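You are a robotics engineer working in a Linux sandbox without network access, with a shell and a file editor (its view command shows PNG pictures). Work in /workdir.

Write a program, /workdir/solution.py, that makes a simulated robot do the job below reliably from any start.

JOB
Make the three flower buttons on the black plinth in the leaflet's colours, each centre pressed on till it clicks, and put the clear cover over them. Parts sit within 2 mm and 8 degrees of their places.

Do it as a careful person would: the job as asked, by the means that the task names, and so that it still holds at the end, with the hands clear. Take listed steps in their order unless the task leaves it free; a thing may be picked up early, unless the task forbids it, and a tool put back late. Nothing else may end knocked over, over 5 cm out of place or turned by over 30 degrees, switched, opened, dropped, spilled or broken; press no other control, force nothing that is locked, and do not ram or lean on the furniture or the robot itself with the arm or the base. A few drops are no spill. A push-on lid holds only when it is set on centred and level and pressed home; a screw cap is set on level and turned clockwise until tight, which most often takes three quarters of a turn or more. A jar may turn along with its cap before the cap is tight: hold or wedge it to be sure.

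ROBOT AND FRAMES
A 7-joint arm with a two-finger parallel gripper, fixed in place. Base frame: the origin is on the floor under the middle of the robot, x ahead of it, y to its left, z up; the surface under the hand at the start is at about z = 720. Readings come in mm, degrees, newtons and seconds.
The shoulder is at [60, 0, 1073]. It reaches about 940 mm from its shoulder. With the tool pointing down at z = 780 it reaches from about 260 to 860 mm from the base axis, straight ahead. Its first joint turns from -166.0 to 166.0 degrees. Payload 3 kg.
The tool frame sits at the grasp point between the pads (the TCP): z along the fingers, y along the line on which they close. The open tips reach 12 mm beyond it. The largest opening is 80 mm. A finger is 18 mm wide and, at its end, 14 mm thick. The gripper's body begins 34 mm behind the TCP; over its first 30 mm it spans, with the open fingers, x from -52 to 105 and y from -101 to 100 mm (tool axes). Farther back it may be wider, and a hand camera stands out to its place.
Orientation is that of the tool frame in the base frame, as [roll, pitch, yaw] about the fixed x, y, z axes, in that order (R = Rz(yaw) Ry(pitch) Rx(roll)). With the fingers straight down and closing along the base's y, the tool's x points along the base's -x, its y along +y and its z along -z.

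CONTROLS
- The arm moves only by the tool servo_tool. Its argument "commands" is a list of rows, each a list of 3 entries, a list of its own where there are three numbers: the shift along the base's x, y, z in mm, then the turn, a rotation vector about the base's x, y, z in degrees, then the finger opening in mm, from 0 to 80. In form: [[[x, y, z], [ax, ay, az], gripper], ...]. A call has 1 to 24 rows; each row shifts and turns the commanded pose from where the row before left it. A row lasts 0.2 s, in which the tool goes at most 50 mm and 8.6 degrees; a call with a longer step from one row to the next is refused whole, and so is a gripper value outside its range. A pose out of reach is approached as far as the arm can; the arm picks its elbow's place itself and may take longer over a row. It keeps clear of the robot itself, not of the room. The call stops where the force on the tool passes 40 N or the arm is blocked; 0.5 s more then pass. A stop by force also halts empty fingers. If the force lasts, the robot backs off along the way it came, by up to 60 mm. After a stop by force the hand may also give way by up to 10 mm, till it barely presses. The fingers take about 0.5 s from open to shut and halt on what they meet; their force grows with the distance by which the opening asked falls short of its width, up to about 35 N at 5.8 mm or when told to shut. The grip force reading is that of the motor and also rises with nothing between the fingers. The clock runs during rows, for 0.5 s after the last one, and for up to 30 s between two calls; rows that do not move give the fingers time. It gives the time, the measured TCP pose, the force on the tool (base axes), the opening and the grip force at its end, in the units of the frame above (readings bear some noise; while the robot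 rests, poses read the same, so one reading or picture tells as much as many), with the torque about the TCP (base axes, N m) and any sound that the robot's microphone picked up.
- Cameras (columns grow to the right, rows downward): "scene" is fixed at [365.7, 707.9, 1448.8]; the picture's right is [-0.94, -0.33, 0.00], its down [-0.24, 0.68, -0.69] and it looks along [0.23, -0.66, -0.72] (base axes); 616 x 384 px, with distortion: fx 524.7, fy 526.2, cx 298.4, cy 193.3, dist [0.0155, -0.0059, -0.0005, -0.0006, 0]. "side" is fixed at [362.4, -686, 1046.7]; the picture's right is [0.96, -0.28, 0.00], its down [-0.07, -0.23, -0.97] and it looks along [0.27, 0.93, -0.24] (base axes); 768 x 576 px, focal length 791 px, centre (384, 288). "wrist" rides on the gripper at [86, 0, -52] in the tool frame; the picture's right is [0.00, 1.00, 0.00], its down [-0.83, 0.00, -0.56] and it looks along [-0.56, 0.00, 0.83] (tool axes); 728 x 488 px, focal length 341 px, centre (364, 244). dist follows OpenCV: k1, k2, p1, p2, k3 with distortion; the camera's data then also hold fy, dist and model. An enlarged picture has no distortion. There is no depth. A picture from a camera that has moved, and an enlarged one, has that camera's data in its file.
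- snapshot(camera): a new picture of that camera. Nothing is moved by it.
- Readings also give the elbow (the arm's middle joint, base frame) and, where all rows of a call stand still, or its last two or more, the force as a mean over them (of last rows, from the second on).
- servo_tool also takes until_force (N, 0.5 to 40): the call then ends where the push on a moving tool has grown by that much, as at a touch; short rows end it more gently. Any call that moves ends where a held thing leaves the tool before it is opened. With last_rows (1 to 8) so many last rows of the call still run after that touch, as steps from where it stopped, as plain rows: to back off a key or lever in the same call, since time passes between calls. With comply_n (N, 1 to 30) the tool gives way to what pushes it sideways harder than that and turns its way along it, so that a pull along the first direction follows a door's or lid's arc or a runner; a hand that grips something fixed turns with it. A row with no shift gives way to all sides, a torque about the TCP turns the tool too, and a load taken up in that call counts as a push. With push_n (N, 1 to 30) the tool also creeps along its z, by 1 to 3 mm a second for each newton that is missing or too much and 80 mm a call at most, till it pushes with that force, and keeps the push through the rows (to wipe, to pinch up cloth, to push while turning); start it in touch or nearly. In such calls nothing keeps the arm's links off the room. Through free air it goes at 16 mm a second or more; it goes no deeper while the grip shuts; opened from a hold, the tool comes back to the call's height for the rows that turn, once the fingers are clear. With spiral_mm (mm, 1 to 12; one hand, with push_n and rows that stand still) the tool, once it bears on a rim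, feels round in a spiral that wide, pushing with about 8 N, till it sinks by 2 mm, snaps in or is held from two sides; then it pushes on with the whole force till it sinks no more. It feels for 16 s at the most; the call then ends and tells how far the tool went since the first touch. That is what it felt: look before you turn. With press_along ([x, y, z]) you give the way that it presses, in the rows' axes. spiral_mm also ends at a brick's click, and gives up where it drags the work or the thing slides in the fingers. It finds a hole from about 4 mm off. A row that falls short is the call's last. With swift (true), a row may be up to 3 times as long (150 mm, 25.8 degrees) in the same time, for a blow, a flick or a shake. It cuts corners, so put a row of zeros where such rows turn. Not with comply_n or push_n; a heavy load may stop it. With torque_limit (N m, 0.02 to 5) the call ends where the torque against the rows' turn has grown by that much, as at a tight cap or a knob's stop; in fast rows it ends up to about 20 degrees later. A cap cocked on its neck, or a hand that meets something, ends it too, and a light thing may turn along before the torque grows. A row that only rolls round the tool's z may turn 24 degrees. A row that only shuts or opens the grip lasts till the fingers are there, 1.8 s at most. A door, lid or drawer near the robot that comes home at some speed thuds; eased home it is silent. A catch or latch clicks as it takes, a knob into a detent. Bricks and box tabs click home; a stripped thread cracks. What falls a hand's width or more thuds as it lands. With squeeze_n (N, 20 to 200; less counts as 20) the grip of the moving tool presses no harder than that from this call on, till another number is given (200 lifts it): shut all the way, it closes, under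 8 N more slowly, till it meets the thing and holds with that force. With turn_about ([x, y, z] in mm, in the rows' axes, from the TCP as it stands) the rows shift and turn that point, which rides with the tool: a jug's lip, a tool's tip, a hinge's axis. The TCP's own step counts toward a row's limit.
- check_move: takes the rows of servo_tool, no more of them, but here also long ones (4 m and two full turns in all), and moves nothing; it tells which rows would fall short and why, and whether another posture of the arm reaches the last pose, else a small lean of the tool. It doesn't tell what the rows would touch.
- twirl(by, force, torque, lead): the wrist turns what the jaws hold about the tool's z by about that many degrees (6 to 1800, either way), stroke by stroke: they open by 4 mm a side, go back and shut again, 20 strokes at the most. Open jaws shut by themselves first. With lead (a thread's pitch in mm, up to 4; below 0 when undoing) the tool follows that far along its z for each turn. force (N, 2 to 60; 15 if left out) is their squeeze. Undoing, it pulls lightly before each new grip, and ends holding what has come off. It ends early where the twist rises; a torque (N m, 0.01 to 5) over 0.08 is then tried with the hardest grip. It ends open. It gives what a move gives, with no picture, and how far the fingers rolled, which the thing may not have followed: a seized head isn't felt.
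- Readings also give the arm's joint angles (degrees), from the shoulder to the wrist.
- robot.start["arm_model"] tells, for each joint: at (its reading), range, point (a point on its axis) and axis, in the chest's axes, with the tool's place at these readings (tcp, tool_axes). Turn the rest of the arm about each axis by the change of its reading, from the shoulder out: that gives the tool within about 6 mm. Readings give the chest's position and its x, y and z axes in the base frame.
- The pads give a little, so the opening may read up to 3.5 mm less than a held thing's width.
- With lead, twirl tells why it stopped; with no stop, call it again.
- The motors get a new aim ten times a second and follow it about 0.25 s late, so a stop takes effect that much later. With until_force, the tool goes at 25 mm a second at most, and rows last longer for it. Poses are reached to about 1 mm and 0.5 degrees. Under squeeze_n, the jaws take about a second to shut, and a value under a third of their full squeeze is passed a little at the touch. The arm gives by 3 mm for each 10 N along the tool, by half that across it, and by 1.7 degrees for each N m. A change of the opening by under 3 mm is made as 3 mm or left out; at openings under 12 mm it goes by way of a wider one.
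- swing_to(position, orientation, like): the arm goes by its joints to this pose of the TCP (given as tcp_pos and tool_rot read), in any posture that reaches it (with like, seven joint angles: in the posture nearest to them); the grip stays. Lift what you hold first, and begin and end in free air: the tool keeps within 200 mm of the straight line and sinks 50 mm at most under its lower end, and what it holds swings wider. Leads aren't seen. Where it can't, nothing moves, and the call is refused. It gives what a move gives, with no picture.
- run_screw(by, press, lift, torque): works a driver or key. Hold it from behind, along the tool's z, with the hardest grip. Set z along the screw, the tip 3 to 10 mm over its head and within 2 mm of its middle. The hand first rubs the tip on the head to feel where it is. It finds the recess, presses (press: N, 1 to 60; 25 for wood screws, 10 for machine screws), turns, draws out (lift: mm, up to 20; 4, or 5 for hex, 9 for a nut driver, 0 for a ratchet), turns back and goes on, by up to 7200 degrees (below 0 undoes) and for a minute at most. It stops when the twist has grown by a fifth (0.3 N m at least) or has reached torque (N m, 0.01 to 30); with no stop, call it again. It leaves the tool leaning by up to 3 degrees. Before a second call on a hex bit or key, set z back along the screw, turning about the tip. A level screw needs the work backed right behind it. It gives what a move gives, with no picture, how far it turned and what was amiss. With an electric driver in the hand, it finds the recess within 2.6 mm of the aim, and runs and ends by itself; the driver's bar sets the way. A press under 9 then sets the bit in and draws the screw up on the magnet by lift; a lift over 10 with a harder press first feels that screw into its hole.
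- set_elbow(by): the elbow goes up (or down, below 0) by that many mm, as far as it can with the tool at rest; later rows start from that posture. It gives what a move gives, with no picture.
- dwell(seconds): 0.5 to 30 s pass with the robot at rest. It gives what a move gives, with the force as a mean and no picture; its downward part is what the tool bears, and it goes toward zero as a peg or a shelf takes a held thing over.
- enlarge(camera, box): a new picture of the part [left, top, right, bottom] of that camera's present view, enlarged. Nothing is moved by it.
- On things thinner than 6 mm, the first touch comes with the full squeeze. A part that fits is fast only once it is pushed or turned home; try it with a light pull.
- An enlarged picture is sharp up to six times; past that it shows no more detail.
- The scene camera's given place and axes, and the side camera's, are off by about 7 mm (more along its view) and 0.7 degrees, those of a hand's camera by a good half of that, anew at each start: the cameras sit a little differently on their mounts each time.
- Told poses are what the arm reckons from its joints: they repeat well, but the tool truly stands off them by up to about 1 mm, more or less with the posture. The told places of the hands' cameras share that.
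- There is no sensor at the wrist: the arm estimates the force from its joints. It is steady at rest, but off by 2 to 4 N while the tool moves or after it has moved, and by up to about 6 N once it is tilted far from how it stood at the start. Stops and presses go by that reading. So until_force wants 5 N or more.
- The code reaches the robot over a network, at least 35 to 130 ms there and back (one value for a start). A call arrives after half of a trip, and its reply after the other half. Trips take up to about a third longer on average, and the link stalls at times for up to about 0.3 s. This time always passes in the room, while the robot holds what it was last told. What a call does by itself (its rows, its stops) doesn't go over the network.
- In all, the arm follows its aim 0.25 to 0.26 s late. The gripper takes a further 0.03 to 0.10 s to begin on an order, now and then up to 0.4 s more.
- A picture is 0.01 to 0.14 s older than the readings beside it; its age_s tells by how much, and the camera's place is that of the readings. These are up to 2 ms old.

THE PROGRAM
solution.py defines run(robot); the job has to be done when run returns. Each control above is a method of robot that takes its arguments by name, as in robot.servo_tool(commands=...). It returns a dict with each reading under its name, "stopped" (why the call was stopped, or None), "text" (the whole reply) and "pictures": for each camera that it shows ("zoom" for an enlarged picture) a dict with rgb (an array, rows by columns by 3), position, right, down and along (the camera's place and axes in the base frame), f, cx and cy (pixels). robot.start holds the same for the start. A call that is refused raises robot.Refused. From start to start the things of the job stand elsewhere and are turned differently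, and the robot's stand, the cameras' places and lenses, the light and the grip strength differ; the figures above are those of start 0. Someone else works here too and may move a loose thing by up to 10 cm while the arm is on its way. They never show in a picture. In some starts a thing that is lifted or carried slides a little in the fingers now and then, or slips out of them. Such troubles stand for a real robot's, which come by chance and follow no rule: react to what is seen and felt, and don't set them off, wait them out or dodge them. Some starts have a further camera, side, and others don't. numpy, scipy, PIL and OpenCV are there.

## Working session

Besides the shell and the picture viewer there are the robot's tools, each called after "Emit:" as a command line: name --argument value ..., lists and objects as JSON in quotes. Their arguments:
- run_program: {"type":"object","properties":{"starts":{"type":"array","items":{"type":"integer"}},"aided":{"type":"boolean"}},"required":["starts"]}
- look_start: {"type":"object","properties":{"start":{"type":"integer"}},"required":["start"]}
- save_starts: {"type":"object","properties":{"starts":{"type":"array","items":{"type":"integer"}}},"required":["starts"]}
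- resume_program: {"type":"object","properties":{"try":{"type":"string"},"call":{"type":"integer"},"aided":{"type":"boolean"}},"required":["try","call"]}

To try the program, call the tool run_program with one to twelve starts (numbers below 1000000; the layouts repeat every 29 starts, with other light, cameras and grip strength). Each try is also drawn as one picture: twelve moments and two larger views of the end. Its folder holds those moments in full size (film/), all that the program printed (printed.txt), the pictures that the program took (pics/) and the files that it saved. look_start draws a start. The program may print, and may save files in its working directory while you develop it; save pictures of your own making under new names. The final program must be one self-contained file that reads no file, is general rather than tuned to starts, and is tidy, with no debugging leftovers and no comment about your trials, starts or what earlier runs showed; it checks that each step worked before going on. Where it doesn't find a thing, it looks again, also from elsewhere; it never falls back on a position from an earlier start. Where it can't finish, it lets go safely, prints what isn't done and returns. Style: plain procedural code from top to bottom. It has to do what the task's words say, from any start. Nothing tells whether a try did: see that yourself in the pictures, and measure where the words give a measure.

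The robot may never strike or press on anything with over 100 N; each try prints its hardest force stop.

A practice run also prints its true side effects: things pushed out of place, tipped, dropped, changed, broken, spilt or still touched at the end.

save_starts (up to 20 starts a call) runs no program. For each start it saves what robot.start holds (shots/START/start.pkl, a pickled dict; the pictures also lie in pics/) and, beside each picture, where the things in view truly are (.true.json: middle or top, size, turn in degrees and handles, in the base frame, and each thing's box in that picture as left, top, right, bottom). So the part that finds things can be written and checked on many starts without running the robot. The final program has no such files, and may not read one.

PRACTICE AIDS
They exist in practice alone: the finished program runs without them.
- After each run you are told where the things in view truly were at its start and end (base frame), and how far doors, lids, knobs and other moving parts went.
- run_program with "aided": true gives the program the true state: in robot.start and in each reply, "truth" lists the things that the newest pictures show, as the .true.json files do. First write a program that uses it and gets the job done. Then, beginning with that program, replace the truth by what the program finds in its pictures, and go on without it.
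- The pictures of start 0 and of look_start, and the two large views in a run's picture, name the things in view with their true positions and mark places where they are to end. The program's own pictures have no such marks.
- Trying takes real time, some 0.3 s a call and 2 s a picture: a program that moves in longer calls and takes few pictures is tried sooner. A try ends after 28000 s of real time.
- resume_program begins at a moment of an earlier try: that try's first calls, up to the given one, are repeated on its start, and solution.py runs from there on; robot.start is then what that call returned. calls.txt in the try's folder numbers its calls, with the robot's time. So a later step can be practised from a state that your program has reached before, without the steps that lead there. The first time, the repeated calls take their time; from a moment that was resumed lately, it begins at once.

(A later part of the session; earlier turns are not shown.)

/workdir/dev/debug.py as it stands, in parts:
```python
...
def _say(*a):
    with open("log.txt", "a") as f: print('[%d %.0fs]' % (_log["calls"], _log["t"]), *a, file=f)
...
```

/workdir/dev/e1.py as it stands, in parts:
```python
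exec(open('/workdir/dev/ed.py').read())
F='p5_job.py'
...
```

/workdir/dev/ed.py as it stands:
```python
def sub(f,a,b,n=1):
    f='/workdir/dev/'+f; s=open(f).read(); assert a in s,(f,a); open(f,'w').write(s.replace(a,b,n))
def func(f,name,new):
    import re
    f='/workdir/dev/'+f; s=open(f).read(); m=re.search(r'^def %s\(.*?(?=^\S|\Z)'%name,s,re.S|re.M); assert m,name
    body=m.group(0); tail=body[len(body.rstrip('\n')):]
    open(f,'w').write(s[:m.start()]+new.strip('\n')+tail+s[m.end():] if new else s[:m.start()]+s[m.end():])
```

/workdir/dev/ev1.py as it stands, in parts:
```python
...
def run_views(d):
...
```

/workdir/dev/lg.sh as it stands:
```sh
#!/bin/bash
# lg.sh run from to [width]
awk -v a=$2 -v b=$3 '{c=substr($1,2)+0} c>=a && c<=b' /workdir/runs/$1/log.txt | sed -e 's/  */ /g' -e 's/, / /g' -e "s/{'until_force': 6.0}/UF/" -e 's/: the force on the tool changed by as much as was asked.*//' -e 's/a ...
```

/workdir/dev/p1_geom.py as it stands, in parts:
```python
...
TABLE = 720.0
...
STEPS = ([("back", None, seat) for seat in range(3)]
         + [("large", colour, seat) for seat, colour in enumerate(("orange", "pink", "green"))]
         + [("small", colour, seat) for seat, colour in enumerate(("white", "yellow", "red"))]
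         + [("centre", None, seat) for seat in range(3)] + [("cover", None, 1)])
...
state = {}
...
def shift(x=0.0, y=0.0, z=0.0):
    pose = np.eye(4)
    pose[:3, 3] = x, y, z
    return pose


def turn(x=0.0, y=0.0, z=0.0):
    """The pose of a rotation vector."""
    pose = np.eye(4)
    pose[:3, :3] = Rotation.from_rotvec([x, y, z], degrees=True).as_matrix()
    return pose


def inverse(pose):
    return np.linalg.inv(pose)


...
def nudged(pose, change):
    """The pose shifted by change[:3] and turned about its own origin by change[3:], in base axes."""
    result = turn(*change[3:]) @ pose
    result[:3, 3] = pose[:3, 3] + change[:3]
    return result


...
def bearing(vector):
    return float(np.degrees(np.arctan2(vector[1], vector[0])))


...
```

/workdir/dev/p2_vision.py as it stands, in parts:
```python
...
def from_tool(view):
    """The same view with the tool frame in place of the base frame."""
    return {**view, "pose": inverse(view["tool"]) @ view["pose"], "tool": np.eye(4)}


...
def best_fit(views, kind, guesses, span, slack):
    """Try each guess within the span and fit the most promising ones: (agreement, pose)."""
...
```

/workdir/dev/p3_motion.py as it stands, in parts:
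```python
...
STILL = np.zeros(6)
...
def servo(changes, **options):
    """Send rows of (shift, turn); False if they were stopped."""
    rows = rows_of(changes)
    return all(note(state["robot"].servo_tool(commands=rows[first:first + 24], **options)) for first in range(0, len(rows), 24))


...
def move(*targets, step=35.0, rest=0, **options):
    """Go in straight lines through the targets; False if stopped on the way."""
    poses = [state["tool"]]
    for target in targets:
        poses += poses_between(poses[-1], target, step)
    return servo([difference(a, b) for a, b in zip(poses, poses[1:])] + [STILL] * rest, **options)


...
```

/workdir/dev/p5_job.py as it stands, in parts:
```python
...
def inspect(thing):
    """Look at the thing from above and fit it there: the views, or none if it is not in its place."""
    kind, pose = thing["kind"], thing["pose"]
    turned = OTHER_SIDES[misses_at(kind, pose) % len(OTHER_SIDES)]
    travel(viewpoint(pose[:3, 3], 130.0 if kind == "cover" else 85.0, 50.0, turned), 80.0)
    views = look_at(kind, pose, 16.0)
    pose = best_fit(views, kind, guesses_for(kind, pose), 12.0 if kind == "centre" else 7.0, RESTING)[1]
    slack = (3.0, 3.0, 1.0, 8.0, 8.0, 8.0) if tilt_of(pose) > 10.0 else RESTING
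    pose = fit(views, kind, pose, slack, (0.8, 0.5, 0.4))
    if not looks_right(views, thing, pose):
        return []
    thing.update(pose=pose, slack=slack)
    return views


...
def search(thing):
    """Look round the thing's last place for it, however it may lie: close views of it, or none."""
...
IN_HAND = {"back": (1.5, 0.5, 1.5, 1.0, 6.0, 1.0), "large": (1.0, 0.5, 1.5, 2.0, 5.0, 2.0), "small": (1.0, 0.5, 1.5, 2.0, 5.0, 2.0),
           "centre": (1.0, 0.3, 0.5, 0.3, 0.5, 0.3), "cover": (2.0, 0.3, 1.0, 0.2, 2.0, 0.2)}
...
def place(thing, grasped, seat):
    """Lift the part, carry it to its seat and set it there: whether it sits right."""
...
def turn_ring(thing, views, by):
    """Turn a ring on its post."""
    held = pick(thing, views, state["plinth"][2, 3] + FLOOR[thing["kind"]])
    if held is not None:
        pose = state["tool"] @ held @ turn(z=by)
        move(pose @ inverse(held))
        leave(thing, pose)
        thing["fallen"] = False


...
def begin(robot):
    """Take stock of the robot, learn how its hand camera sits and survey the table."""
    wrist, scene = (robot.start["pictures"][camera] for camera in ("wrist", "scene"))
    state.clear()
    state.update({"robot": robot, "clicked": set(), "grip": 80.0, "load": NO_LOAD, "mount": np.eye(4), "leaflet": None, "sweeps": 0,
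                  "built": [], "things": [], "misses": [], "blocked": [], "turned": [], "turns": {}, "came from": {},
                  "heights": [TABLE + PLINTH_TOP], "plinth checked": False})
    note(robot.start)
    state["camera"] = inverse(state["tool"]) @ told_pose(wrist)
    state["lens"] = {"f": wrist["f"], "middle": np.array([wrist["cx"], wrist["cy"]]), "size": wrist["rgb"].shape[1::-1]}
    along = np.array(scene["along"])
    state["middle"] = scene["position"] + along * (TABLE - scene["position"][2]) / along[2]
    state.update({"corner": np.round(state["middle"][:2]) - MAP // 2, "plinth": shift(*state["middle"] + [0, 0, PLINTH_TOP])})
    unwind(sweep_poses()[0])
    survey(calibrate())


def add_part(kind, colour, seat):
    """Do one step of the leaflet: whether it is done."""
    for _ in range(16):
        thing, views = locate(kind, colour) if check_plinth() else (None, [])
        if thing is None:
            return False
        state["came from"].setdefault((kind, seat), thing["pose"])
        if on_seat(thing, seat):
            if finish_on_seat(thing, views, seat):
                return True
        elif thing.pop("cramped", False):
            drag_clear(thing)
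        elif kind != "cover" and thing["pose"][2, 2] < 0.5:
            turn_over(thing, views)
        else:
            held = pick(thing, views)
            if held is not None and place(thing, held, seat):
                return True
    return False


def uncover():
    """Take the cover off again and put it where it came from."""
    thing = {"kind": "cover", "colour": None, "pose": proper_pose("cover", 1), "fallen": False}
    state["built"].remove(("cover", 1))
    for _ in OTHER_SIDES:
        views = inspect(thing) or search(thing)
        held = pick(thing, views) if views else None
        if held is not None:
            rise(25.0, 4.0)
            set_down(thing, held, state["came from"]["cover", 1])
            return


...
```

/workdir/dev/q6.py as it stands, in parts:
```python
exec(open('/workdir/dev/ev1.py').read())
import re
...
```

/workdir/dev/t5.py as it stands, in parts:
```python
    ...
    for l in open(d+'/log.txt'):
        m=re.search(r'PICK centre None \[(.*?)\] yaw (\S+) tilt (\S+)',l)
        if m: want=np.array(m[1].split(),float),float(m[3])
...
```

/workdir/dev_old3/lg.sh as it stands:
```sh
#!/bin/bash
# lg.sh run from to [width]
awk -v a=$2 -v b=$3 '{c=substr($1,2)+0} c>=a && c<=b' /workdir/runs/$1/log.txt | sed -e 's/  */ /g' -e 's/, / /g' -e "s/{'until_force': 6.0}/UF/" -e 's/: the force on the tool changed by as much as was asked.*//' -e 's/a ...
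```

View /workdir/dev/t.png

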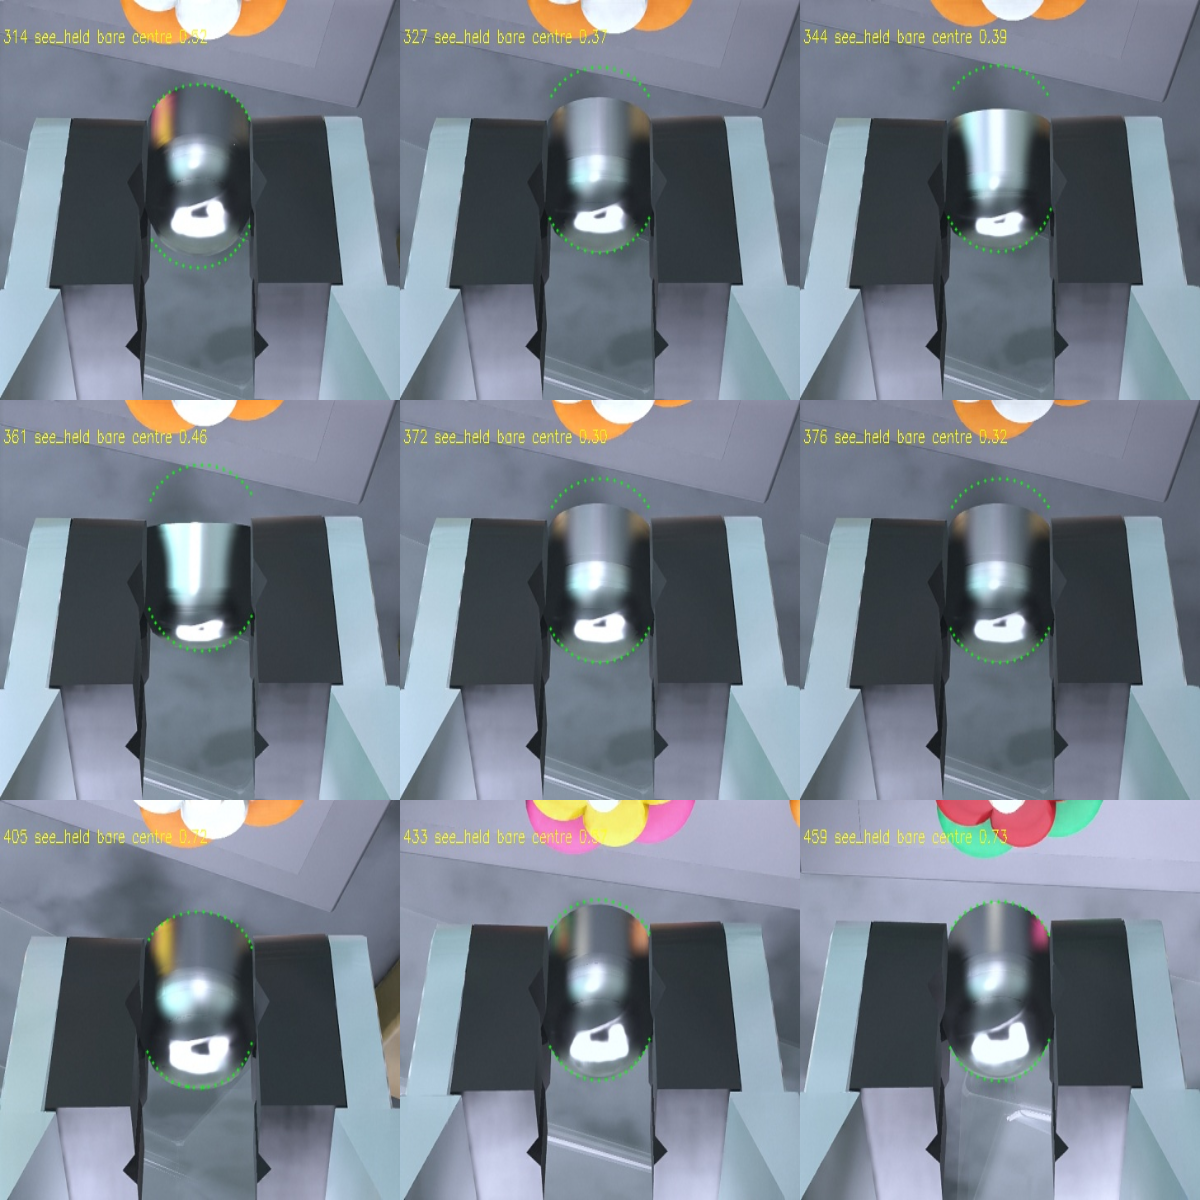

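```bash
cd /workdir/dev && cat > q9.py <<'E'
import re,glob,sys,numpy as np
rows=[]
num=lambda s:np.array(s.replace(',',' ').split(),float)
for f in sorted(glob.glob('/workdir/runs/03[3-8]_*/log.txt')+glob.glob('/workdir/runs/04[45]_*/log.txt')):
    p=h=None;n=0
    for l in open(f):
        m=re.search(r'PICK centre None \[(.*?)\] yaw \S+ tilt (\S+)',l)
        if m: p=num(m.group(1));n=0;t=float(m.group(2))
        m=re.search(r'see_held bare centre (\S+) \[(.*?)\]',l)
        if m: h=num(m.group(2));sc=float(m.group(1))
        m=re.search(r'^\[(\d+).*INSERT centre (\S+) off \[(.*?)\]',l)
        if m and p is not None and h is not None:
            if n==0: rows.append((h[0]-p[0],h[2]-p[2],sc,m.group(2)=='True',f.split('/')[3],m.group(1),num(m.group(3)),180-t))
            n+=1
d=np.array([r[0] for r in rows]);print(len(d),np.round(np.percentile(d,[1,5,25,50,75,95,99]),2), 'score',np.round(np.percentile([r[2] for r in rows],[1,5,25,50]),2))
for r in sorted(rows,key=lambda r:r[0]):
    if abs(r[0])>1.0 or not r[3]: print('dx %.2f dz %.2f sc %.2f'%r[:3],*r[3:7],'%.0f'%r[7])
E
python3 q9.py
```

```text
162 [-2.11 -1.54 -0.86 -0.52 -0.25  0.37  1.86] score [0.41 0.53 0.73 0.8 ]
dx -2.25 dz -0.04 sc 0.40 False 044_start70 294 [ 0.3  -0.07  2.68] 0
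dx -2.12 dz -0.09 sc 0.50 True 038_start70 311 [ 0.09 -0.35  0.87] 0
dx -2.10 dz 0.23 sc 0.84 True 035_start56 291 [ 0.49 -0.16  1.4 ] 0
dx -1.92 dz -0.15 sc 0.95 True 036_start67 446 [-0.33  0.67  1.08] 0
dx -1.75 dz -0.08 sc 0.96 True 037_start67 236 [-0.31  0.33  1.61] 0
dx -1.70 dz -0.04 sc 0.74 True 038_start71 309 [0.   0.14 2.23] 0
dx -1.64 dz -0.14 sc 0.76 True 037_start58 269 [-0.41 -0.01  0.55] 0
dx -1.55 dz -0.27 sc 0.93 True 036_start69 320 [0.2  0.23 1.  ] 0
dx -1.54 dz -0.02 sc 0.70 True 038_start81 287 [ 0.98 -0.03  0.35] 0
dx -1.51 dz -0.29 sc 0.92 True 045_start85 287 [ 0.47 -0.23  0.48] 0
dx -1.41 dz -0.02 sc 0.58 True 037_start64 322 [-0.18 -0.15  0.48] 0
dx -1.36 dz -0.10 sc 0.69 True 044_start70 404 [ 0.2  -0.17  0.27] 0
dx -1.36 dz -0.05 sc 0.85 True 045_start87 263 [0.66 0.27 0.62] 0
dx -1.32 dz -0.07 sc 0.83 True 044_start70 230 [ 0.53 -0.05  0.66] 0
dx -1.21 dz -0.08 sc 0.86 True 036_start65 268 [ 0.01 -0.12  2.05] 0
dx -1.19 dz -0.06 sc 0.50 True 036_start64 328 [0.24 0.01 1.2 ] 0
dx -1.18 dz -0.06 sc 0.80 True 045_start83 215 [ 0.6  -0.2   0.59] 0
dx -1.16 dz -0.17 sc 0.84 True 038_start77 228 [-0.15 -0.42  1.05] 0
dx -1.14 dz 0.03 sc 0.85 True 034_start55 337 [0.61 0.12 3.24] 5
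dx -1.12 dz -0.10 sc 0.84 True 038_start76 291 [0.86 0.38 1.92] 0
dx -1.12 dz -0.10 sc 0.78 True 044_start61 312 [-0.12  0.42  0.87] 0
dx -1.10 dz -0.09 sc 0.67 True 033_start54 486 [-0.03 -0.21  1.3 ] 0
dx -1.08 dz -0.09 sc 0.92 True 034_start51 663 [ 0.57 -0.35  1.18] 0
dx -1.08 dz 0.06 sc 0.76 True 038_start73 285 [-0.13  0.24  0.67] 0
dx -1.07 dz 0.07 sc 0.66 True 044_start74 599 [0.46 0.25 1.09] 0
dx -1.06 dz -0.13 sc 0.81 True 034_start53 552 [-0.08 -0.03  0.78] 0
dx -1.02 dz -0.08 sc 0.74 True 045_start87 229 [ 0.33 -0.22  1.06] 10
dx -1.01 dz -0.25 sc 0.87 True 037_start64 268 [-0.49  0.56  1.3 ] 0
dx -0.90 dz 0.16 sc 0.73 False 038_start74 368 [0.31 0.2  4.98] 0
dx -0.56 dz 0.07 sc 0.81 False 035_start44 410 [ 0.64 -0.15  4.24] 0
dx -0.45 dz 0.04 sc 0.85 False 037_start61 450 [ 0.59 -0.09  3.13] 0
dx -0.40 dz 0.22 sc 0.78 False 038_start74 287 [ 0.19 -0.03  2.8 ] 0
dx -0.25 dz 0.22 sc 0.85 False 036_start58 285 [ 0.11 -0.16  5.36] 0
dx -0.09 dz 0.03 sc 0.63 False 034_start56 791 [ 1.05  0.29 19.82] 0
dx 0.37 dz -0.05 sc 0.53 False 038_start74 324 [1.19 0.08 6.29] 0
dx 1.06 dz 0.10 sc 0.52 False 036_start58 234 [ 0.94 -0.05  6.61] 10
dx 1.42 dz 0.05 sc 0.52 True 033_start47 697 [-0.14 -0.24  0.43] 0
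dx 1.76 dz 0.07 sc 0.65 False 034_start56 718 [ 7.03  0.14 19.7 ] 0
dx 2.01 dz -0.03 sc 0.52 False 045_start74 321 [1.66 0.08 6.14] 0
dx 2.49 dz -0.05 sc 0.35 True 033_start47 597 [ 0.52 -0.04  1.39] 0
```

```bash
cd /workdir/dev && cat ev1.py | cut -c1-200 | head -40; sed -n 45,47p debug.py | cut -c1-220; awk '/^def best_fit/,/^$/' p2_vision.py; awk '/^def nudged/,/^$/' p1_geom.py; awk '/^def from_tool/,/^$/' p*.py; grep -n "bare centre" p[1-4]*.py | cut -c1-220; grep -n "^CENTRE_PROFILE" p1_geom.py
```

```text
# reload a run's views offline
exec(open('/workdir/dev/off.py').read())
def run_views(d):
    L=pickle.load(open(d+'/log.pkl','rb')); files=sorted(glob.glob(d+'/pics/*.png')); files=[f for f in files if 'zoom' in f or 'wrist' in f]
    by={}
    for f in files:
        j=json.load(open(f[:-4]+'.json')); by.setdefault(tuple(np.round(j['position'],1))+(round(j['f']),round(j['cx'])),f)
    for k in ("mount","leaflet","camera","middle","plinth","table tint"):
        if L.get(k) is not None: state[k]=L[k]
    def get(n):
        v=dict(L['views'][n]); f=by[tuple(np.round(v['told'][:3,3],1))+(round(v['f']),round(v['middle'][0]+.5))]
        v['rgb']=cv2.imread(f)[:,:,::-1].copy(); v['file']=f; v['n']=n
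        state['built']=v['built'] if 'built' in v else [(k,s) for k,c,s in STEPS[:v['done']]]
        return v
    return L,get
def _viewed(out, picture):
    out["n"] = _log["calls"]
    _log.setdefault("views", {})[_log["calls"]] = {**{k: out[k] for k in ("told", "pose", "f", "middle", "tool", "opening", "load")}, "built": list(state["built"])}
def best_fit(views, kind, guesses, span, slack):
    """Try each guess within the span and fit the most promising ones: (agreement, pose)."""
    step = {"centre": 0.25, "bare centre": 0.25, "back": 0.4, "post": 0.2, "fingers": 1.0}.get(kind, 0.5)
    reaches = (min(3.0 * step, 1.5), min(1.6 * step, 0.8), 0.5, 0.4)
    ranked = sorted((best_shift(views, kind, guess, span, step) for guess in guesses), key=lambda pair: -pair[0])
    poses = [fit(views, kind, pose, slack, reaches) for _, pose in ranked[:3]]
    return max(((agreement(views, kind, pose), pose) for pose in poses), key=lambda pair: pair[0])

def nudged(pose, change):
    """The pose shifted by change[:3] and turned about its own origin by change[3:], in base axes."""
    result = turn(*change[3:]) @ pose
    result[:3, 3] = pose[:3, 3] + change[:3]
    return result

def from_tool(view):
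    """The same view with the tool frame in place of the base frame."""
    return {**view, "pose": inverse(view["tool"]) @ view["pose"], "tool": np.eye(4)}

p2_vision.py:243:            "cover": cover_outline, "bare centre": bare_centre_outline, "fingers": fingers_outline}[kind](eye)
p2_vision.py:386:    step = {"centre": 0.25, "bare centre": 0.25, "back": 0.4, "post": 0.2, "fingers": 1.0}.get(kind, 0.5)
40:CENTRE_PROFILE = ((7.5, 0.0), (7.5, 6.0), (7.3, 7.24), (6.74, 8.35), (5.85, 9.24), (4.74, 9.8), (3.5, 10.0))
```

```bash
cd /workdir/dev && awk '/^def bare_centre_outline/,/^$/' p2_vision.py; awk '/^def fit\(/,/^$/' p2_vision.py; cat > q10.py <<'E'
exec(open('/workdir/dev/ev1.py').read())
import re,sys
num=lambda s:np.array(s.replace(',',' ').split(),float)
def cases(run):
    p=None
    for l in open('/workdir/runs/%s/log.txt'%run):
        m=re.search(r'PICK centre None \[(.*?)\] yaw (\S+) tilt (\S+)',l)
        if m: p=num(m.group(1)) if float(m.group(3))>179 else None
        m=re.search(r'^\[(\d+).*see_held bare centre (\S+) \[(.*?)\]',l)
        if m and p is not None: yield int(m.group(1)),p
        m=re.search(r'INSERT centre (\S+) off \[(.*?)\]',l)
        if m: print('      ins',m.group(1),m.group(2))
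def pitch_of(p): return bearing(-p[2::-2,2])
for run in sys.argv[1:]:
    L,get=run_views('/workdir/runs/'+run); print(run)
    for n,p in cases(run):
        v=[from_tool(get(n))]; held=shift(*p)@turn(y=180.0)
        s0,p0=best_fit(v,'bare centre',[held],(6.0,0.6),IN_HAND['centre'])
        pivot=shift(z=3.5)
        gs=[nudged(held@pivot,[0,0,0,0,a,0])@inverse(pivot) for a in (0,-8,8,-16,16,-26,26,-38,38)]
        s1,p1=best_fit(v,'bare centre',gs,(6.0,0.6),(1.0,0.3,0.5,0.3,5.0,0.3))
        print('  %d plain %.2f dx %.2f | free %.2f dx %.2f dz %.2f pitch %.0f'%(n,s0,p0[0,3]-p[0],s1,p1[0,3]-p[0],p1[2,3]-p[2],pitch_of(p1)),end='')
E
python3 q10.py 045_start74 038_start74 044_start70 045_start82 2>&1 | cut -c1-150
```

```text
def bare_centre_outline(eye):
    return silhouette(revolved(CENTRE_PROFILE), eye, 64)

def fit(views, kind, pose, slack, reaches=(1.5, 0.8, 0.5, 0.4), prior=None):
    """The pose at which the outline lies on the edges. The slack says how far it may be from the prior."""
    prior = pose if prior is None else prior
    slack = np.array(slack, float)
    for reach in reaches:
        edges = [find_edges(view, kind, pose, reach) for view in views]
        weights = np.concatenate([e[4] for e in edges])
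        for _ in range(4):
            trials = [pose] + [nudged(pose, 0.01 * row) for row in np.eye(6)]
            misses = np.array([np.concatenate([edge_misses(v, trial, e) for v, e in zip(views, edges)]) for trial in trials])
            slopes = (misses[1:] - misses[0]) / 0.01
            trust = weights / (1 + (misses[0] / (0.3 * reach)) ** 2) ** 2 / 0.3 ** 2
            normal = (slopes * trust) @ slopes.T + np.diag(slack ** -2)
            pull = (slopes * trust) @ misses[0] + difference(prior, pose) / slack ** 2
            pose = nudged(pose, -np.linalg.solve(normal, pull))
    return pose

045_start74
  314 plain 0.52 dx 2.01 | free 0.70 dx 3.49 dz 0.06 pitch 10      ins False 1.66 0.08 6.14
  327 plain 0.37 dx 4.17 | free 0.57 dx 3.56 dz 0.08 pitch 19      ins False 1.23 0.71 5.11
  344 plain 0.39 dx 4.49 | free 0.61 dx 4.12 dz -0.35 pitch 27      ins False  1.54 -0.79  4.85
  361 plain 0.46 dx 4.55 | free 0.58 dx 5.16 dz -0.68 pitch 38      ins False -4.91  0.42  3.01
  372 plain 0.30 dx 2.68 | free 0.74 dx 2.54 dz -0.11 pitch 17  376 plain 0.32 dx 2.66 | free 0.75 dx 2.44 dz -0.06 pitch 17      ins True -0.05 -0.03
  433 plain 0.57 dx 0.02 | free 0.77 dx -0.13 dz 0.15 pitch 4      ins True -0.21  0.3   1.8 
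  459 plain 0.74 dx -0.54 | free 0.77 dx -0.20 dz 0.13 pitch 2      ins True -0.11 -0.23  1.42
038_start74
  283 plain 0.78 dx -0.40 | free 0.81 dx -0.08 dz 0.15 pitch 2      ins False  0.19 -0.03  2.8 
  293 plain 0.79 dx -0.41 | free 0.82 dx -0.08 dz 0.16 pitch 2      ins True -1.01 -0.43  1.53
  319 plain 0.53 dx 0.37 | free 0.76 dx 1.38 dz -0.08 pitch 6      ins False 1.19 0.08 6.29
  330 plain 0.35 dx -0.07 | free 0.85 dx 1.47 dz 0.10 pitch 11      ins True -0.32 -0.19  2.27
  364 plain 0.73 dx -0.91 | free 0.75 dx 0.14 dz -0.20 pitch 5      ins False 0.31 0.2  4.98
  374 plain 0.80 dx -0.92 | free 0.77 dx -1.16 dz 0.31 pitch -1      ins False  0.5  -0.01  5.65
  384 plain 0.82 dx -0.92 | free 0.79 dx -1.14 dz 0.30 pitch -0      ins True -0.12 -0.21  2.32
044_start70
  226 plain 0.83 dx -1.32 | free 0.83 dx -1.37 dz -0.06 pitch -0      ins True  0.53 -0.05  0.66
  254 plain 0.69 dx -0.85 | free 0.69 dx -0.81 dz -0.01 pitch 1      ins True 0.13 0.02 0.42
  287 plain 0.40 dx -2.25 | free 0.54 dx -3.19 dz -0.03 pitch -7      ins False  0.3  -0.07  2.68
  300 plain 0.44 dx -2.29 | free 0.55 dx -3.22 dz -0.09 pitch -7      ins False  0.99 -0.12  2.54
  312 plain 0.46 dx -2.31 | free 0.53 dx -3.25 dz -0.09 pitch -7      ins True  0.45 -0.31  2.43
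  334 plain 0.43 dx -2.25 | free 0.59 dx -1.17 dz -0.08 pitch 7      ins True 0.5  0.25 2.09
  352 plain 0.38 dx -2.69 | free 0.54 dx -1.60 dz -0.08 pitch 7      ins True  0.31 -0.07  1.81
  396 plain 0.69 dx -1.36 | free 0.74 dx -2.15 dz -0.00 pitch -5      ins True  0.2  -0.17  0.27
045_start82
  232 plain 0.74 dx -0.44 | free 0.77 dx -0.97 dz 0.13 pitch -4      ins True 0.36 0.07 0.91
  258 plain 0.67 dx -0.67 | free 0.70 dx -0.53 dz 0.11 pitch 2      ins True 0.49 0.25 1.11
  293 plain 0.77 dx -0.63 | free 0.77 dx -0.59 dz 0.06 pitch 0      ins True -0.03 -0.37  1.04
```

```bash
cd /workdir/dev && ls *.py | tr '\n' ' '; grep -l "resume\|built\"\] *=" *.py | tr '\n' ' '
```

```text
(no output)
```

```bash
cd /workdir/dev && awk '/^def fallen_poses/,/^def [a-z_]*\(/' p4_find.py | head -5; sed -n '/^# -* *finding a fallen\|^def ways_to_lie\|^def fallen/,$p' p4_find.py | head -90; grep -n "^def " p4_find.py | cut -c1-110
```

```text
def fallen_poses(views, kind, colour, place, span, heights, count):
def ways_to_lie(kind, tilts):
    """The orientations with these tilts that a fallen part is tried in."""
    spins = range(0, 180, 3) if kind == "cover" else range(0, 72, 9) if kind in PETALS else [0]
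    step = 90 if kind == "cover" else 12 if len(tilts) == 1 else 24
    return [turn(z=spin) @ turn(*tilt * direction(way)) for tilt in tilts for way in range(0, 360, step if tilt % 180 else 360) for spin in spins]


def scan(views, kind, place, span, heights, tilts):
    """The poses, the best first, in which the part's outline meets edges in all the views, within the span of a place."""
    cell = (span + abs(corners_of(kind)).max() + 4.0) / 128
    steps = (np.arange(256) - 128) * cell
    plane = np.stack(np.meshgrid(steps, steps, [0.0]), -1)[:, :, 0] + place
    steps = steps[abs(steps) <= span]
    volume = np.stack(np.meshgrid(steps + place[0], steps + place[1], heights), -1)

    def flattened(view, points):
        eye = view["pose"][:3, 3]
        return (eye + (points - eye) * (place[2] - eye[2]) / (points[..., 2:] - eye[2]) - place)[..., :2] / cell

    fields = [edges_of(sample(tones(view, kind), project(view, plane)), kind, 1.2, 1.0 / cell) * in_sight(view, plane)[..., None] for view in views]
    spectra = [fft.rfft2(field, axes=(0, 1)) for field in fields]
    spots = [np.float32(flattened(view, volume) + 128) for view in views]
    ways, scores, best = ways_to_lie(kind, tilts), np.full(volume.shape[:3], -1.0, np.float32), np.zeros(volume.shape[:3], int)
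    for number, way in enumerate(ways):
        pose, score = shift(*place) @ way, 0.0
        for view, spectrum, spot in zip(views, spectra, spots):
            edges = outline(kind, apply(inverse(pose), view["pose"][:3, 3]))
            here, on = (flattened(view, apply(pose, edges[:, :3] + by * edges[:, 3:6])) for by in (0.0, 0.1))
            score = score + sample(matched(spectrum, here, unit(on - here)), spot)
        best[score > scores] = number
        scores = np.maximum(scores, score)
    top = scores.max(2)
    rows, columns = np.nonzero(top == cv2.dilate(top, np.ones((11, 11), np.uint8)))
    found = [(row, column, np.argmax(scores[row, column])) for row, column in zip(rows, columns)]
    return [shift(*volume[index]) @ ways[best[index]] for index in sorted(found, key=lambda index: -scores[index])]


def is_seated(kind, pose):
    """Whether a back or a centre in this pose would fill the room of one that is already seated."""
    middles = [apply(other, corners_of(kind)).mean(0) for other in [pose] + [proper_pose(*part) for part in state["built"] if part[0] == kind]]
    return kind not in PETALS and any(np.linalg.norm(middle - middles[0]) < 11.0 for middle in middles[1:])


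def fallen_poses(views, kind, colour, place, span, heights, count):
    """How the part may lie there, on a level top or leaning on something: (score, pose, slack), the best first."""
    reaches, found = (2.0, 1.5, 1.0, 0.7) if span > 30.0 else (1.5, 1.0, 0.7, 0.5), []
    for tilts in [[tilt] for tilt in STABLE_TILTS.get(kind, [0])] + [ANY_TILTS.get(kind, (0, 18, 33, 50, 70, 90))]:
        poses = scan(views, kind, place, span, heights, tilts)[:40]
        for pose in [pose for pose in poses if colour_of(views, kind, pose) == colour and not is_seated(kind, pose)][:count]:
            stable = len(tilts) == 1
            pose = fit(views, kind, pose, LEVEL if stable else LEANING, reaches)
            over = apply(pose, corners_of(kind))[:, 2].min() - TABLE
            if stable and over < 2.5:
                pose = fit(views, kind, shift(z=-over) @ pose, RESTING, reaches)
            if (stable or over > -3.0) and not is_seated(kind, pose):
                found.append((agreement(views, kind, pose) + 0.06 * stable, pose, RESTING if stable else LEANING))
    return sorted(found, key=lambda option: -option[0])


# ---------------------------------------------------------------- the survey of the table

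# Poses to look from: bearing against the table's middle, distance, height and heading against the bearing.
SWEEPS = (((-22, 470, 990, 0), (0, 470, 990, 0), (24, 470, 990, 0), (20, 690, 960, 0), (0, 690, 960, 0), (-20, 690, 960, 0)),
          ((-28, 500, 960, 20), (-5, 430, 960, -10), (28, 500, 960, -20), (26, 710, 930, -15), (9, 720, 930, 10),
           (-8, 720, 930, -10), (-26, 710, 930, 15)))


def sweep_poses():
    stops = [(bearing(state["middle"]) + turned, *rest) for turned, *rest in SWEEPS[state["sweeps"] % len(SWEEPS)]]
    return [tool_pose(radius * direction(angle) + [0, 0, z], angle + heading) for angle, radius, z, heading in stops]


def sweep():
    """Pictures of the whole table, each with the tool's reading; every other sweep takes them from elsewhere."""
    views = []
    for pose in sweep_poses():
        while leaflet_gap(pose) < 20.0:
            pose = shift(*-10.0 * direction(bearing(pose[:3, 3]))) @ pose
        travel(pose, 80.0)
        views.append({**hand_view(state["robot"].snapshot(camera="wrist")["pictures"]["wrist"]), "read": state["tool"]})
    state["sweeps"] += 1
    return views


def calibrate():
    """Learn from a sweep, or from two if need be, how the camera sits and where the leaflet stands: the views."""
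    views = []
    for _ in SWEEPS:
        views += sweep()
        offsets = [difference(state["camera"], inverse(view["read"]) @ view["told"]) for view in views]
9:def finger_mask(view):
18:def top_view(views, z, kind=None):
34:def on_map(image, points):
38:def matched(spectrum, spots, ways):
47:def outline_scores(field, edges, yaws):
58:def peaks(scores, yaws, z, spacing, count):
68:def colours_at(views, points):
77:def leaflet_plane(points):
90:def find_leaflet(views, matches):
117:def brightness(colours):
121:def tint(colours):
126:def band_mean(image, inner, outer):
132:def band_spread(image, inner, outer):
136:def round_about(image, pose, *radii):
141:def colourfulness(pose, *radii):
145:def roundness(field, radius):
150:def find_backs(field):
164:def find_centres(field, backs):
182:def colour_of(views, kind, pose, inset=3.0):
201:def find_rings(views, field, kind):
207:def label_side(views, pose):
217:def find_plinths(views, field):
223:def find_covers(field):
229:def ways_to_lie(kind, tilts):
236:def scan(views, kind, place, span, heights, tilts):
266:def is_seated(kind, pose):
272:def fallen_poses(views, kind, colour, place, span, heights, count):
296:def sweep_poses():
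301:def sweep():
313:def calibrate():
330:def map_table(views):
340:def misses_at(kind, pose):
345:def likeliest(kind, found):
352:def survey(views=None):
```

```bash
cd /workdir/dev && sed -n 8,26p debug.py | cut -c1-220; grep -n "^ANY_TILTS\|^STABLE_TILTS\|^LEANING\|^LEVEL" p*.py; grep -n "PLACE centre None 2 True" ../runs/045_start8[24]/log.txt; sed -n '/^def cover_outline/,/^$/p' p2_vision.py; sed -n 20,46p p1_geom.py; head -3 ../runs/045_start82/calls.txt | cut -c1-100
```

```text
def _say(*a):
    with open("log.txt", "a") as f: print('[%d %.0fs]' % (_log["calls"], _log["t"]), *a, file=f)
class _Spy:
    def __init__(s, r): s._r = r; s.start = r.start; s.Refused = r.Refused
    def __getattr__(s, n):
        def f(**k):
            out = getattr(s._r, n)(**k); _log["calls"] += 1; _log["t"] = out.get("t", _log["t"]) if isinstance(out, dict) else _log["t"]
            if isinstance(out, dict) and out.get("truth"): _log.setdefault("truths", []).append((_log["calls"], out["truth"]))
            if n == "servo_tool":
                lines = [l for l in out["text"].split("\n") if l.split(":")[0] not in ("t","tcp_pos","tool_rot","ft_force","moment","opening","finger_force","joint angles","elbow","chest position","chest axes","mean forc
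                _say('   servo', len(k["commands"]), {a: b for a, b in k.items() if a != "commands"} or '', 'g%.0f' % k["commands"][-1][2], out["tcp_pos"], out["tool_rot"], 'F', out["ft_force"], 'o', out["opening"], 'J',
            if n in ("swing_to", "check_move", "set_elbow"): _say('   ' + n, out.get("tcp_pos"), out.get("joint angles"), out["text"][:100] if n == "check_move" else out["stopped"])
            return out
        return f
def _wrap(name, after):
    inner = globals()[name]
    def f(*a, **k):
        out = inner(*a, **k); after(out, *a, **k); return out
    globals()[name] = f
p2_vision.py:262:LEVEL = (3.0, 3.0, 3.0, 0.3, 0.3, 10.0)
p2_vision.py:263:LEANING = (4.0, 4.0, 4.0, 12.0, 12.0, 12.0)
p4_find.py:5:STABLE_TILTS = {"back": (0, TIPPED, 90, 131), "centre": (0, 90, 180)}
p4_find.py:6:ANY_TILTS = {"back": (0, 20, 40, 60, 75, 108, 130, 155, 180), "centre": (0, 30, 60, 90, 120, 150, 180), "cover": (8, 16, 26)}
../runs/045_start82/log.txt:391:[305 381s] PLACE centre None 2 True
../runs/045_start84/log.txt:418:[332 444s] PLACE centre None 2 True
def cover_outline(eye):
    """The rounded box, which is lighter than what lies behind it, and the inner edge of its rim."""
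    half_x, half_y, height = COVER
    rings = [(ROUNDING * np.cos(angle), ROUNDING * (np.sin(angle) - 1.0)) for angle in np.linspace(0, np.pi / 2, 5)] + [(ROUNDING, -height)]
    corner = np.vstack([radius * direction(np.linspace(0, 90, 5)) + [half_x - ROUNDING, half_y - ROUNDING, z] for radius, z in rings])
    surface = np.vstack([corner * [x, y, 1] for x in (1, -1) for y in (1, -1)])
    return np.vstack([silhouette(surface, eye, 200, 1.0), rectangle(half_x - WALL, half_y - WALL, -height, 5.0)])

         + [("small", colour, seat) for seat, colour in enumerate(("white", "yellow", "red"))]
         + [("centre", None, seat) for seat in range(3)] + [("cover", None, 1)])

# The plinth's frame: origin in the mouth of the middle hole, x along the row, the label on the -y side.
PLINTH_TOP = 27.0
SEATS = (-55.0, 0.0, 55.0)
STEP = (83.5, 24.5, 6.0)
BASE = (100.0, 40.0)
HOLE_RADIUS = 5.6

# A back's origin is the middle of its disc's upper face, a ring's its middle (a petal along x),
# a centre's the middle of its underside and the cover's the middle of its top.
DISC_RADIUS, POST_RADIUS, POST_HEIGHT, BACK_FOOT = 12.0, 3.5, 11.0, 9.0
DISC_PROFILE, SHANK_PROFILE = ((12.0, 0.0), (12.0, -2.0), (11.0, -3.0)), ((4.8, -3.0), (4.8, -7.5), (3.3, -9.0))
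POST_PROFILE = ((3.5, 0.0), (3.5, 9.3), (2.5, 11.0))
TIPPED = 38.0
IVORY = (0.006, 0.035)
HUES = {"large": {"orange": 45.0, "pink": -25.0, "green": 160.0}, "small": {"yellow": 80.0, "red": 0.0}}
PETALS = {"large": (12.35, 8.65), "small": (8.9, 6.1)}
RING_ON_PEG = 22.2
CENTRE_PROFILE = ((7.5, 0.0), (7.5, 6.0), (7.3, 7.24), (6.74, 8.35), (5.85, 9.24), (4.74, 9.8), (3.5, 10.0))
SOCKET_RADIUS = 4.4
COVER, ROUNDING, WALL = (87.5, 28.5, 34.0), 2.5, 3.0
LEAFLET_LEAN, LEAFLET_HALF = 30.0, 210

# The height of each part's origin over the plinth's when it is seated.
SEATED = {"back": 3.0, "large": 4.5, "small": 7.5, "centre": 9.0, "cover": 28.0}
1 2.3 s swing_to
2 3.6 s servo_tool
3 3.6 s snapshot
```

```bash
cd /workdir/dev && cat > x_cover.py <<'E'

# ======== development only: resume with finished flowers, and drop the cover near the plinth several times
_begin, _calibrate, _see_held = begin, calibrate, see_held
_drops = {"left": DROPS, "rng": np.random.default_rng(SEED)}
def calibrate():
    state["built"] = [(k, s) for k, c, s in STEPS[:-1]]; state["clicked"] = {0, 1, 2}
    return _calibrate()
def begin(robot):
    robot.start = dict(robot.start)
    robot.start["pictures"] = {c: robot.snapshot(camera=c)["pictures"][c] for c in ("wrist", "scene")}
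    robot.servo_tool(commands=[[[0, 0, 40], [0, 0, 0], 80]] * 4)
    robot.start.update({k: v for k, v in robot.servo_tool(commands=[[[0, 0, 0], [0, 0, 0], 80]] * 3).items() if k != "pictures"})
    robot.start["pictures"]["wrist"] = robot.snapshot(camera="wrist")["pictures"]["wrist"]
    _begin(robot)
def see_held(kind, held):
    if kind == "cover" and _drops["left"]:
        _drops["left"] -= 1; r = _drops["rng"]; s = r.uniform(0.1, 1.0)
        d = [s * r.uniform(-40, 40), s * r.uniform(-55, 55), 0]; yaw = s * r.uniform(-35, 35)
        cover = state["tool"] @ held
        move(shift(*state["plinth"][:3, :3] @ d) @ shift(z=max(TABLE + 62 + 34 - cover[2, 3], 0)) @ cover @ turn(z=yaw) @ inverse(held))
        _say('NOTE HOOK', np.round(d), round(yaw))
        state["robot"].servo_tool(commands=[[[0, 0, 0], [0, 0, 0], 72]] * 4)
        servo([STILL] * 5)
        state["robot"].snapshot(camera="scene")
        return None
    return _see_held(kind, held)
E
mk(){ (echo "SEED, DROPS = $1, $2"; cat x_cover.py) > xc.py; ./build.sh debug xc.py; }; python3 - <<'E'
exec(open('/workdir/dev/ed.py').read())
sub('p5_job.py','12.0 if kind == "centre" else 7.0','12.0 if kind in ("centre", "cover") else 7.0')
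E
mk 1 3; sed -n 58,65p debug.py | cut -c1-200; cat build.sh; grep -n "^30[3-6] " ../runs/045_start82/calls.txt
```

```text
1960 ../solution.py
def _truth(kind, colour, near):
    r = state["robot"]._r
    if not r.start.get("truth"): return
    T = r.snapshot(camera="scene").get("truth", []) + r.snapshot(camera="wrist").get("truth", [])
    key = {"back": "button back", "centre": "button centre", "cover": "cover"}.get(kind, str(colour) + " petal")
    T = sorted((t for t in T if key in t["name"]), key=lambda t: np.linalg.norm(np.array(t["centre"]) - near))
    return [(t["centre"], t.get("yaw"), t.get("tilt")) for t in T[:1]]
_note = note
#!/bin/bash
cd /workdir/dev
case $1 in
 aided) cat p1_*.py p2_*.py p3_*.py aided.py p5_*.py debug.py > ../solution.py;;
 debug) cat p[1-5]_*.py debug.py > ../solution.py;;
 final) cat p[1-5]_*.py > ../solution.py;;
esac
[ -n "$2" ] && cat $2 >> ../solution.py
python3 -m py_compile ../solution.py && wc -l ../solution.py
303:303 377.7 s servo_tool
304:304 379.6 s servo_tool
305:305 381.3 s servo_tool
306:306 383.5 s servo_tool
```

Emit:
resume_program --try "045_start82" --call 305 --aided true

```text
start 82: the program ran to its end; ended at 941 s after 323 calls; force stops 0; side effects: none; picture: runs/046_start82/film.png
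truly, at the start (base frame, mm): sample plinth middle [704.0, 219.0, 733.0], turned -92.0 degrees; button back middle [807.0, 0.0, 730.0], turned -144.0 degrees; large orange petal ring middle [650.0, 463.0, 742.0], turned -87.0 degrees; small white petal ring middle [728.0, 397.0, 742.0], turned -56.0 degrees; button back middle [618.0, 210.0, 730.0], turned -19.0 degrees; large pink petal ring middle [725.0, 467.0, 742.0], turned -70.0 degrees; small yellow petal ring middle [579.0, 390.0, 742.0], turned -39.0 degrees; button back middle [552.0, 66.0, 730.0], turned 136.0 degrees; large green petal ring middle [575.0, 459.0, 742.0], turned -53.0 degrees; small red petal ring middle [654.0, 394.0, 742.0], turned -22.0 degrees; clear cover middle [825.0, 284.0, 737.0], turned -96.0 degrees; button centre middle [627.0, 306.0, 725.0], turned 174.0 degrees; button centre middle [785.0, 148.0, 725.0], turned 179.0 degrees; button centre middle [546.0, 23.0, 725.0], turned 148.0 degrees; peg board middle [651.0, 430.0, 733.0], turned -87.0 degrees
truly, at the end (base frame, mm): sample plinth middle [704.0, 219.0, 733.0], turned -92.0 degrees; button back middle [702.0, 164.0, 751.0], turned -126.0 degrees; large orange petal ring middle [706.0, 272.0, 751.0], turned -87.0 degrees; small white petal ring middle [707.0, 274.0, 754.0], turned 21.0 degrees; button back middle [705.0, 219.0, 751.0], turned -14.0 degrees; large pink petal ring middle [706.0, 219.0, 751.0], turned -18.0 degrees; small yellow petal ring middle [706.0, 219.0, 754.0], turned 17.0 degrees; button back middle [706.0, 274.0, 751.0], turned 155.0 degrees; large green petal ring middle [703.0, 164.0, 751.0], turned -22.0 degrees; small red petal ring middle [703.0, 165.0, 754.0], turned 14.0 degrees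; clear cover middle [704.0, 220.0, 757.0], turned -92.0 degrees; button centre middle [706.0, 274.0, 761.0], turned 165.0 degrees; button centre middle [702.0, 164.0, 761.0], turned -176.0 degrees; button centre middle [705.0, 219.0, 761.0], turned 138.0 degrees; parts rail middle [715.0, 55.0, 729.0], turned 0.0 degrees; green sieve middle [630.0, -107.0, 734.0], turned -81.0 degrees
```

```bash
cd /workdir/dev && cat > ev.sh <<'E'
#!/bin/bash
# ev.sh run [from to]: events only
./lg.sh $1 ${2:-0} ${3:-99999} 400 | grep -E "NOTE|PICK|PLACE|INSERT|SURVEY|END|heard|passed its limit|plan cover None" | grep -v "LEAVE" | sed -e 's/ F \[.*!!/ !!/' -e 's/tilt 180.0//' | uniq -f2 | cut -c1-${4:-140}
E
chmod +x ev.sh; ./ev.sh 046_start82
```

```text
[18 400s] SURVEY plinth [704.83 218.8 747.72] yaw -91.9 tilt 0.0 False [('c' 824 283)]
[37 442s] plan cover None
[43 453s] PICK cover None None
[51 464s] PICK cover None [-11.62 -0. 2.89] yaw -180.0 
[56 471s] NOTE HOOK [ 20. -22. 0.] 18
[58 474s] NOTE LOST [('cover' None 1)] [681.47 199.64 798.67]
[61 477s] PLACE cover None 1 False
[74 518s] NOTE SEARCH+ cover [655.65 200.3 771.71] yaw 113.1 tilt 18.3 TRUE [([660.0 204.0 759.0] -68.0 23)]
[84 540s] PICK cover None [-11.45 0. 1.42] yaw -0.0 
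[89 549s] NOTE HOOK [-2. 14. 0.] -2
[91 553s] NOTE LOST [('cover' None 1)] [719.7 220.42 798.88]
[94 556s] PLACE cover None 1 False
[107 594s] NOTE SEARCH+ cover [713.46 229.51 769.26] yaw 90.0 tilt 4.8 TRUE [([712.0 221.0 763.0] 90.0 7)]
[112 608s] PICK cover None [-12.45 0. 1.99] yaw 180.0 
[117 612s] NOTE HOOK [-22. 17. 0.] 2
[119 616s] NOTE LOST [('cover' None 1)] [722.41 241.15 798.55]
[122 619s] PLACE cover None 1 False
[149 699s] NOTE SEARCH+ cover [726.62 232.67 781.39] yaw 89.7 tilt 16.2 TRUE [([722.0 232.0 765.0] 90.0 16)]
[154 713s] PICK cover None [-11.78 -0. 1.12] yaw -180.0 
[169 729s] INSERT cover True off [ 0.42 -0.05 0.93] F [-0.7 -0.5 2.4]
[172 732s] PLACE cover None 1 True
[179 738s] NOTE FLOWER- 1
[186 749s] PICK cover None [-12.38 0. 2.03] yaw -0.0 
[192 760s] NOTE UNCOVER
[198 770s] PICK large pink [-0.46 -1.15 8.85] yaw 162.0 
[201 774s] NOTE FINISH- large
[203 776s] NOTE FINISH+ large
[214 783s] NOTE FLOWER- 2
[221 793s] PICK large green [-0.06 1.15 8.35] yaw -162.0 
[224 797s] NOTE FINISH- large
[226 800s] NOTE FINISH+ large
[251 845s] NOTE SEARCH+ cover [833.93 332.47 753.53] yaw 105.1 tilt 0.1 TRUE [([834.0 332.0 737.0] -75.0 0)]
[251 845s] plan cover None
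[257 867s] PICK cover None None
[270 902s] NOTE SEARCH+ cover [787.06 317.9 755.15] yaw 101.0 tilt 0.6 TRUE [([788.0 317.0 737.0] -79.0 0)]
[275 916s] PICK cover None [-11.67 -0. 2.14] yaw 180.0 
[283 926s] INSERT cover True off [-0.03 0.09 0.02] F [ 0.2 1. -1.4]
[286 929s] PLACE cover None 1 True
[301 941s] END done 13 cpu 142
```

```bash
cd /workdir/dev && python3 - <<'E'
exec(open('/workdir/dev/ed.py').read())
F='p5_job.py'
sub(F,'''        state["came from"].setdefault((kind, seat), thing["pose"])
''','')
sub(F,'''            if held is not None and place(thing, held, seat):
                return True
''','''            if held is not None:
                state["first grips"].setdefault(kind, state["tool"])
                if place(thing, held, seat):
                    return True
''')
sub(F,'state["came from"]["cover", 1])','state["first grips"]["cover"] @ held)')
sub(F,'"came from": {}','"first grips": {}')
sub(F,'put it where it came from','put it where it was first taken from')
E
cat > mk.sh <<'E'
#!/bin/bash
cd /workdir/dev; (echo "SEED, DROPS = $1, $2"; cat x_cover.py) > xc.py; ./build.sh debug xc.py
E
chmod +x mk.sh; ./mk.sh 2 5
```

```text
1961 ../solution.py
```

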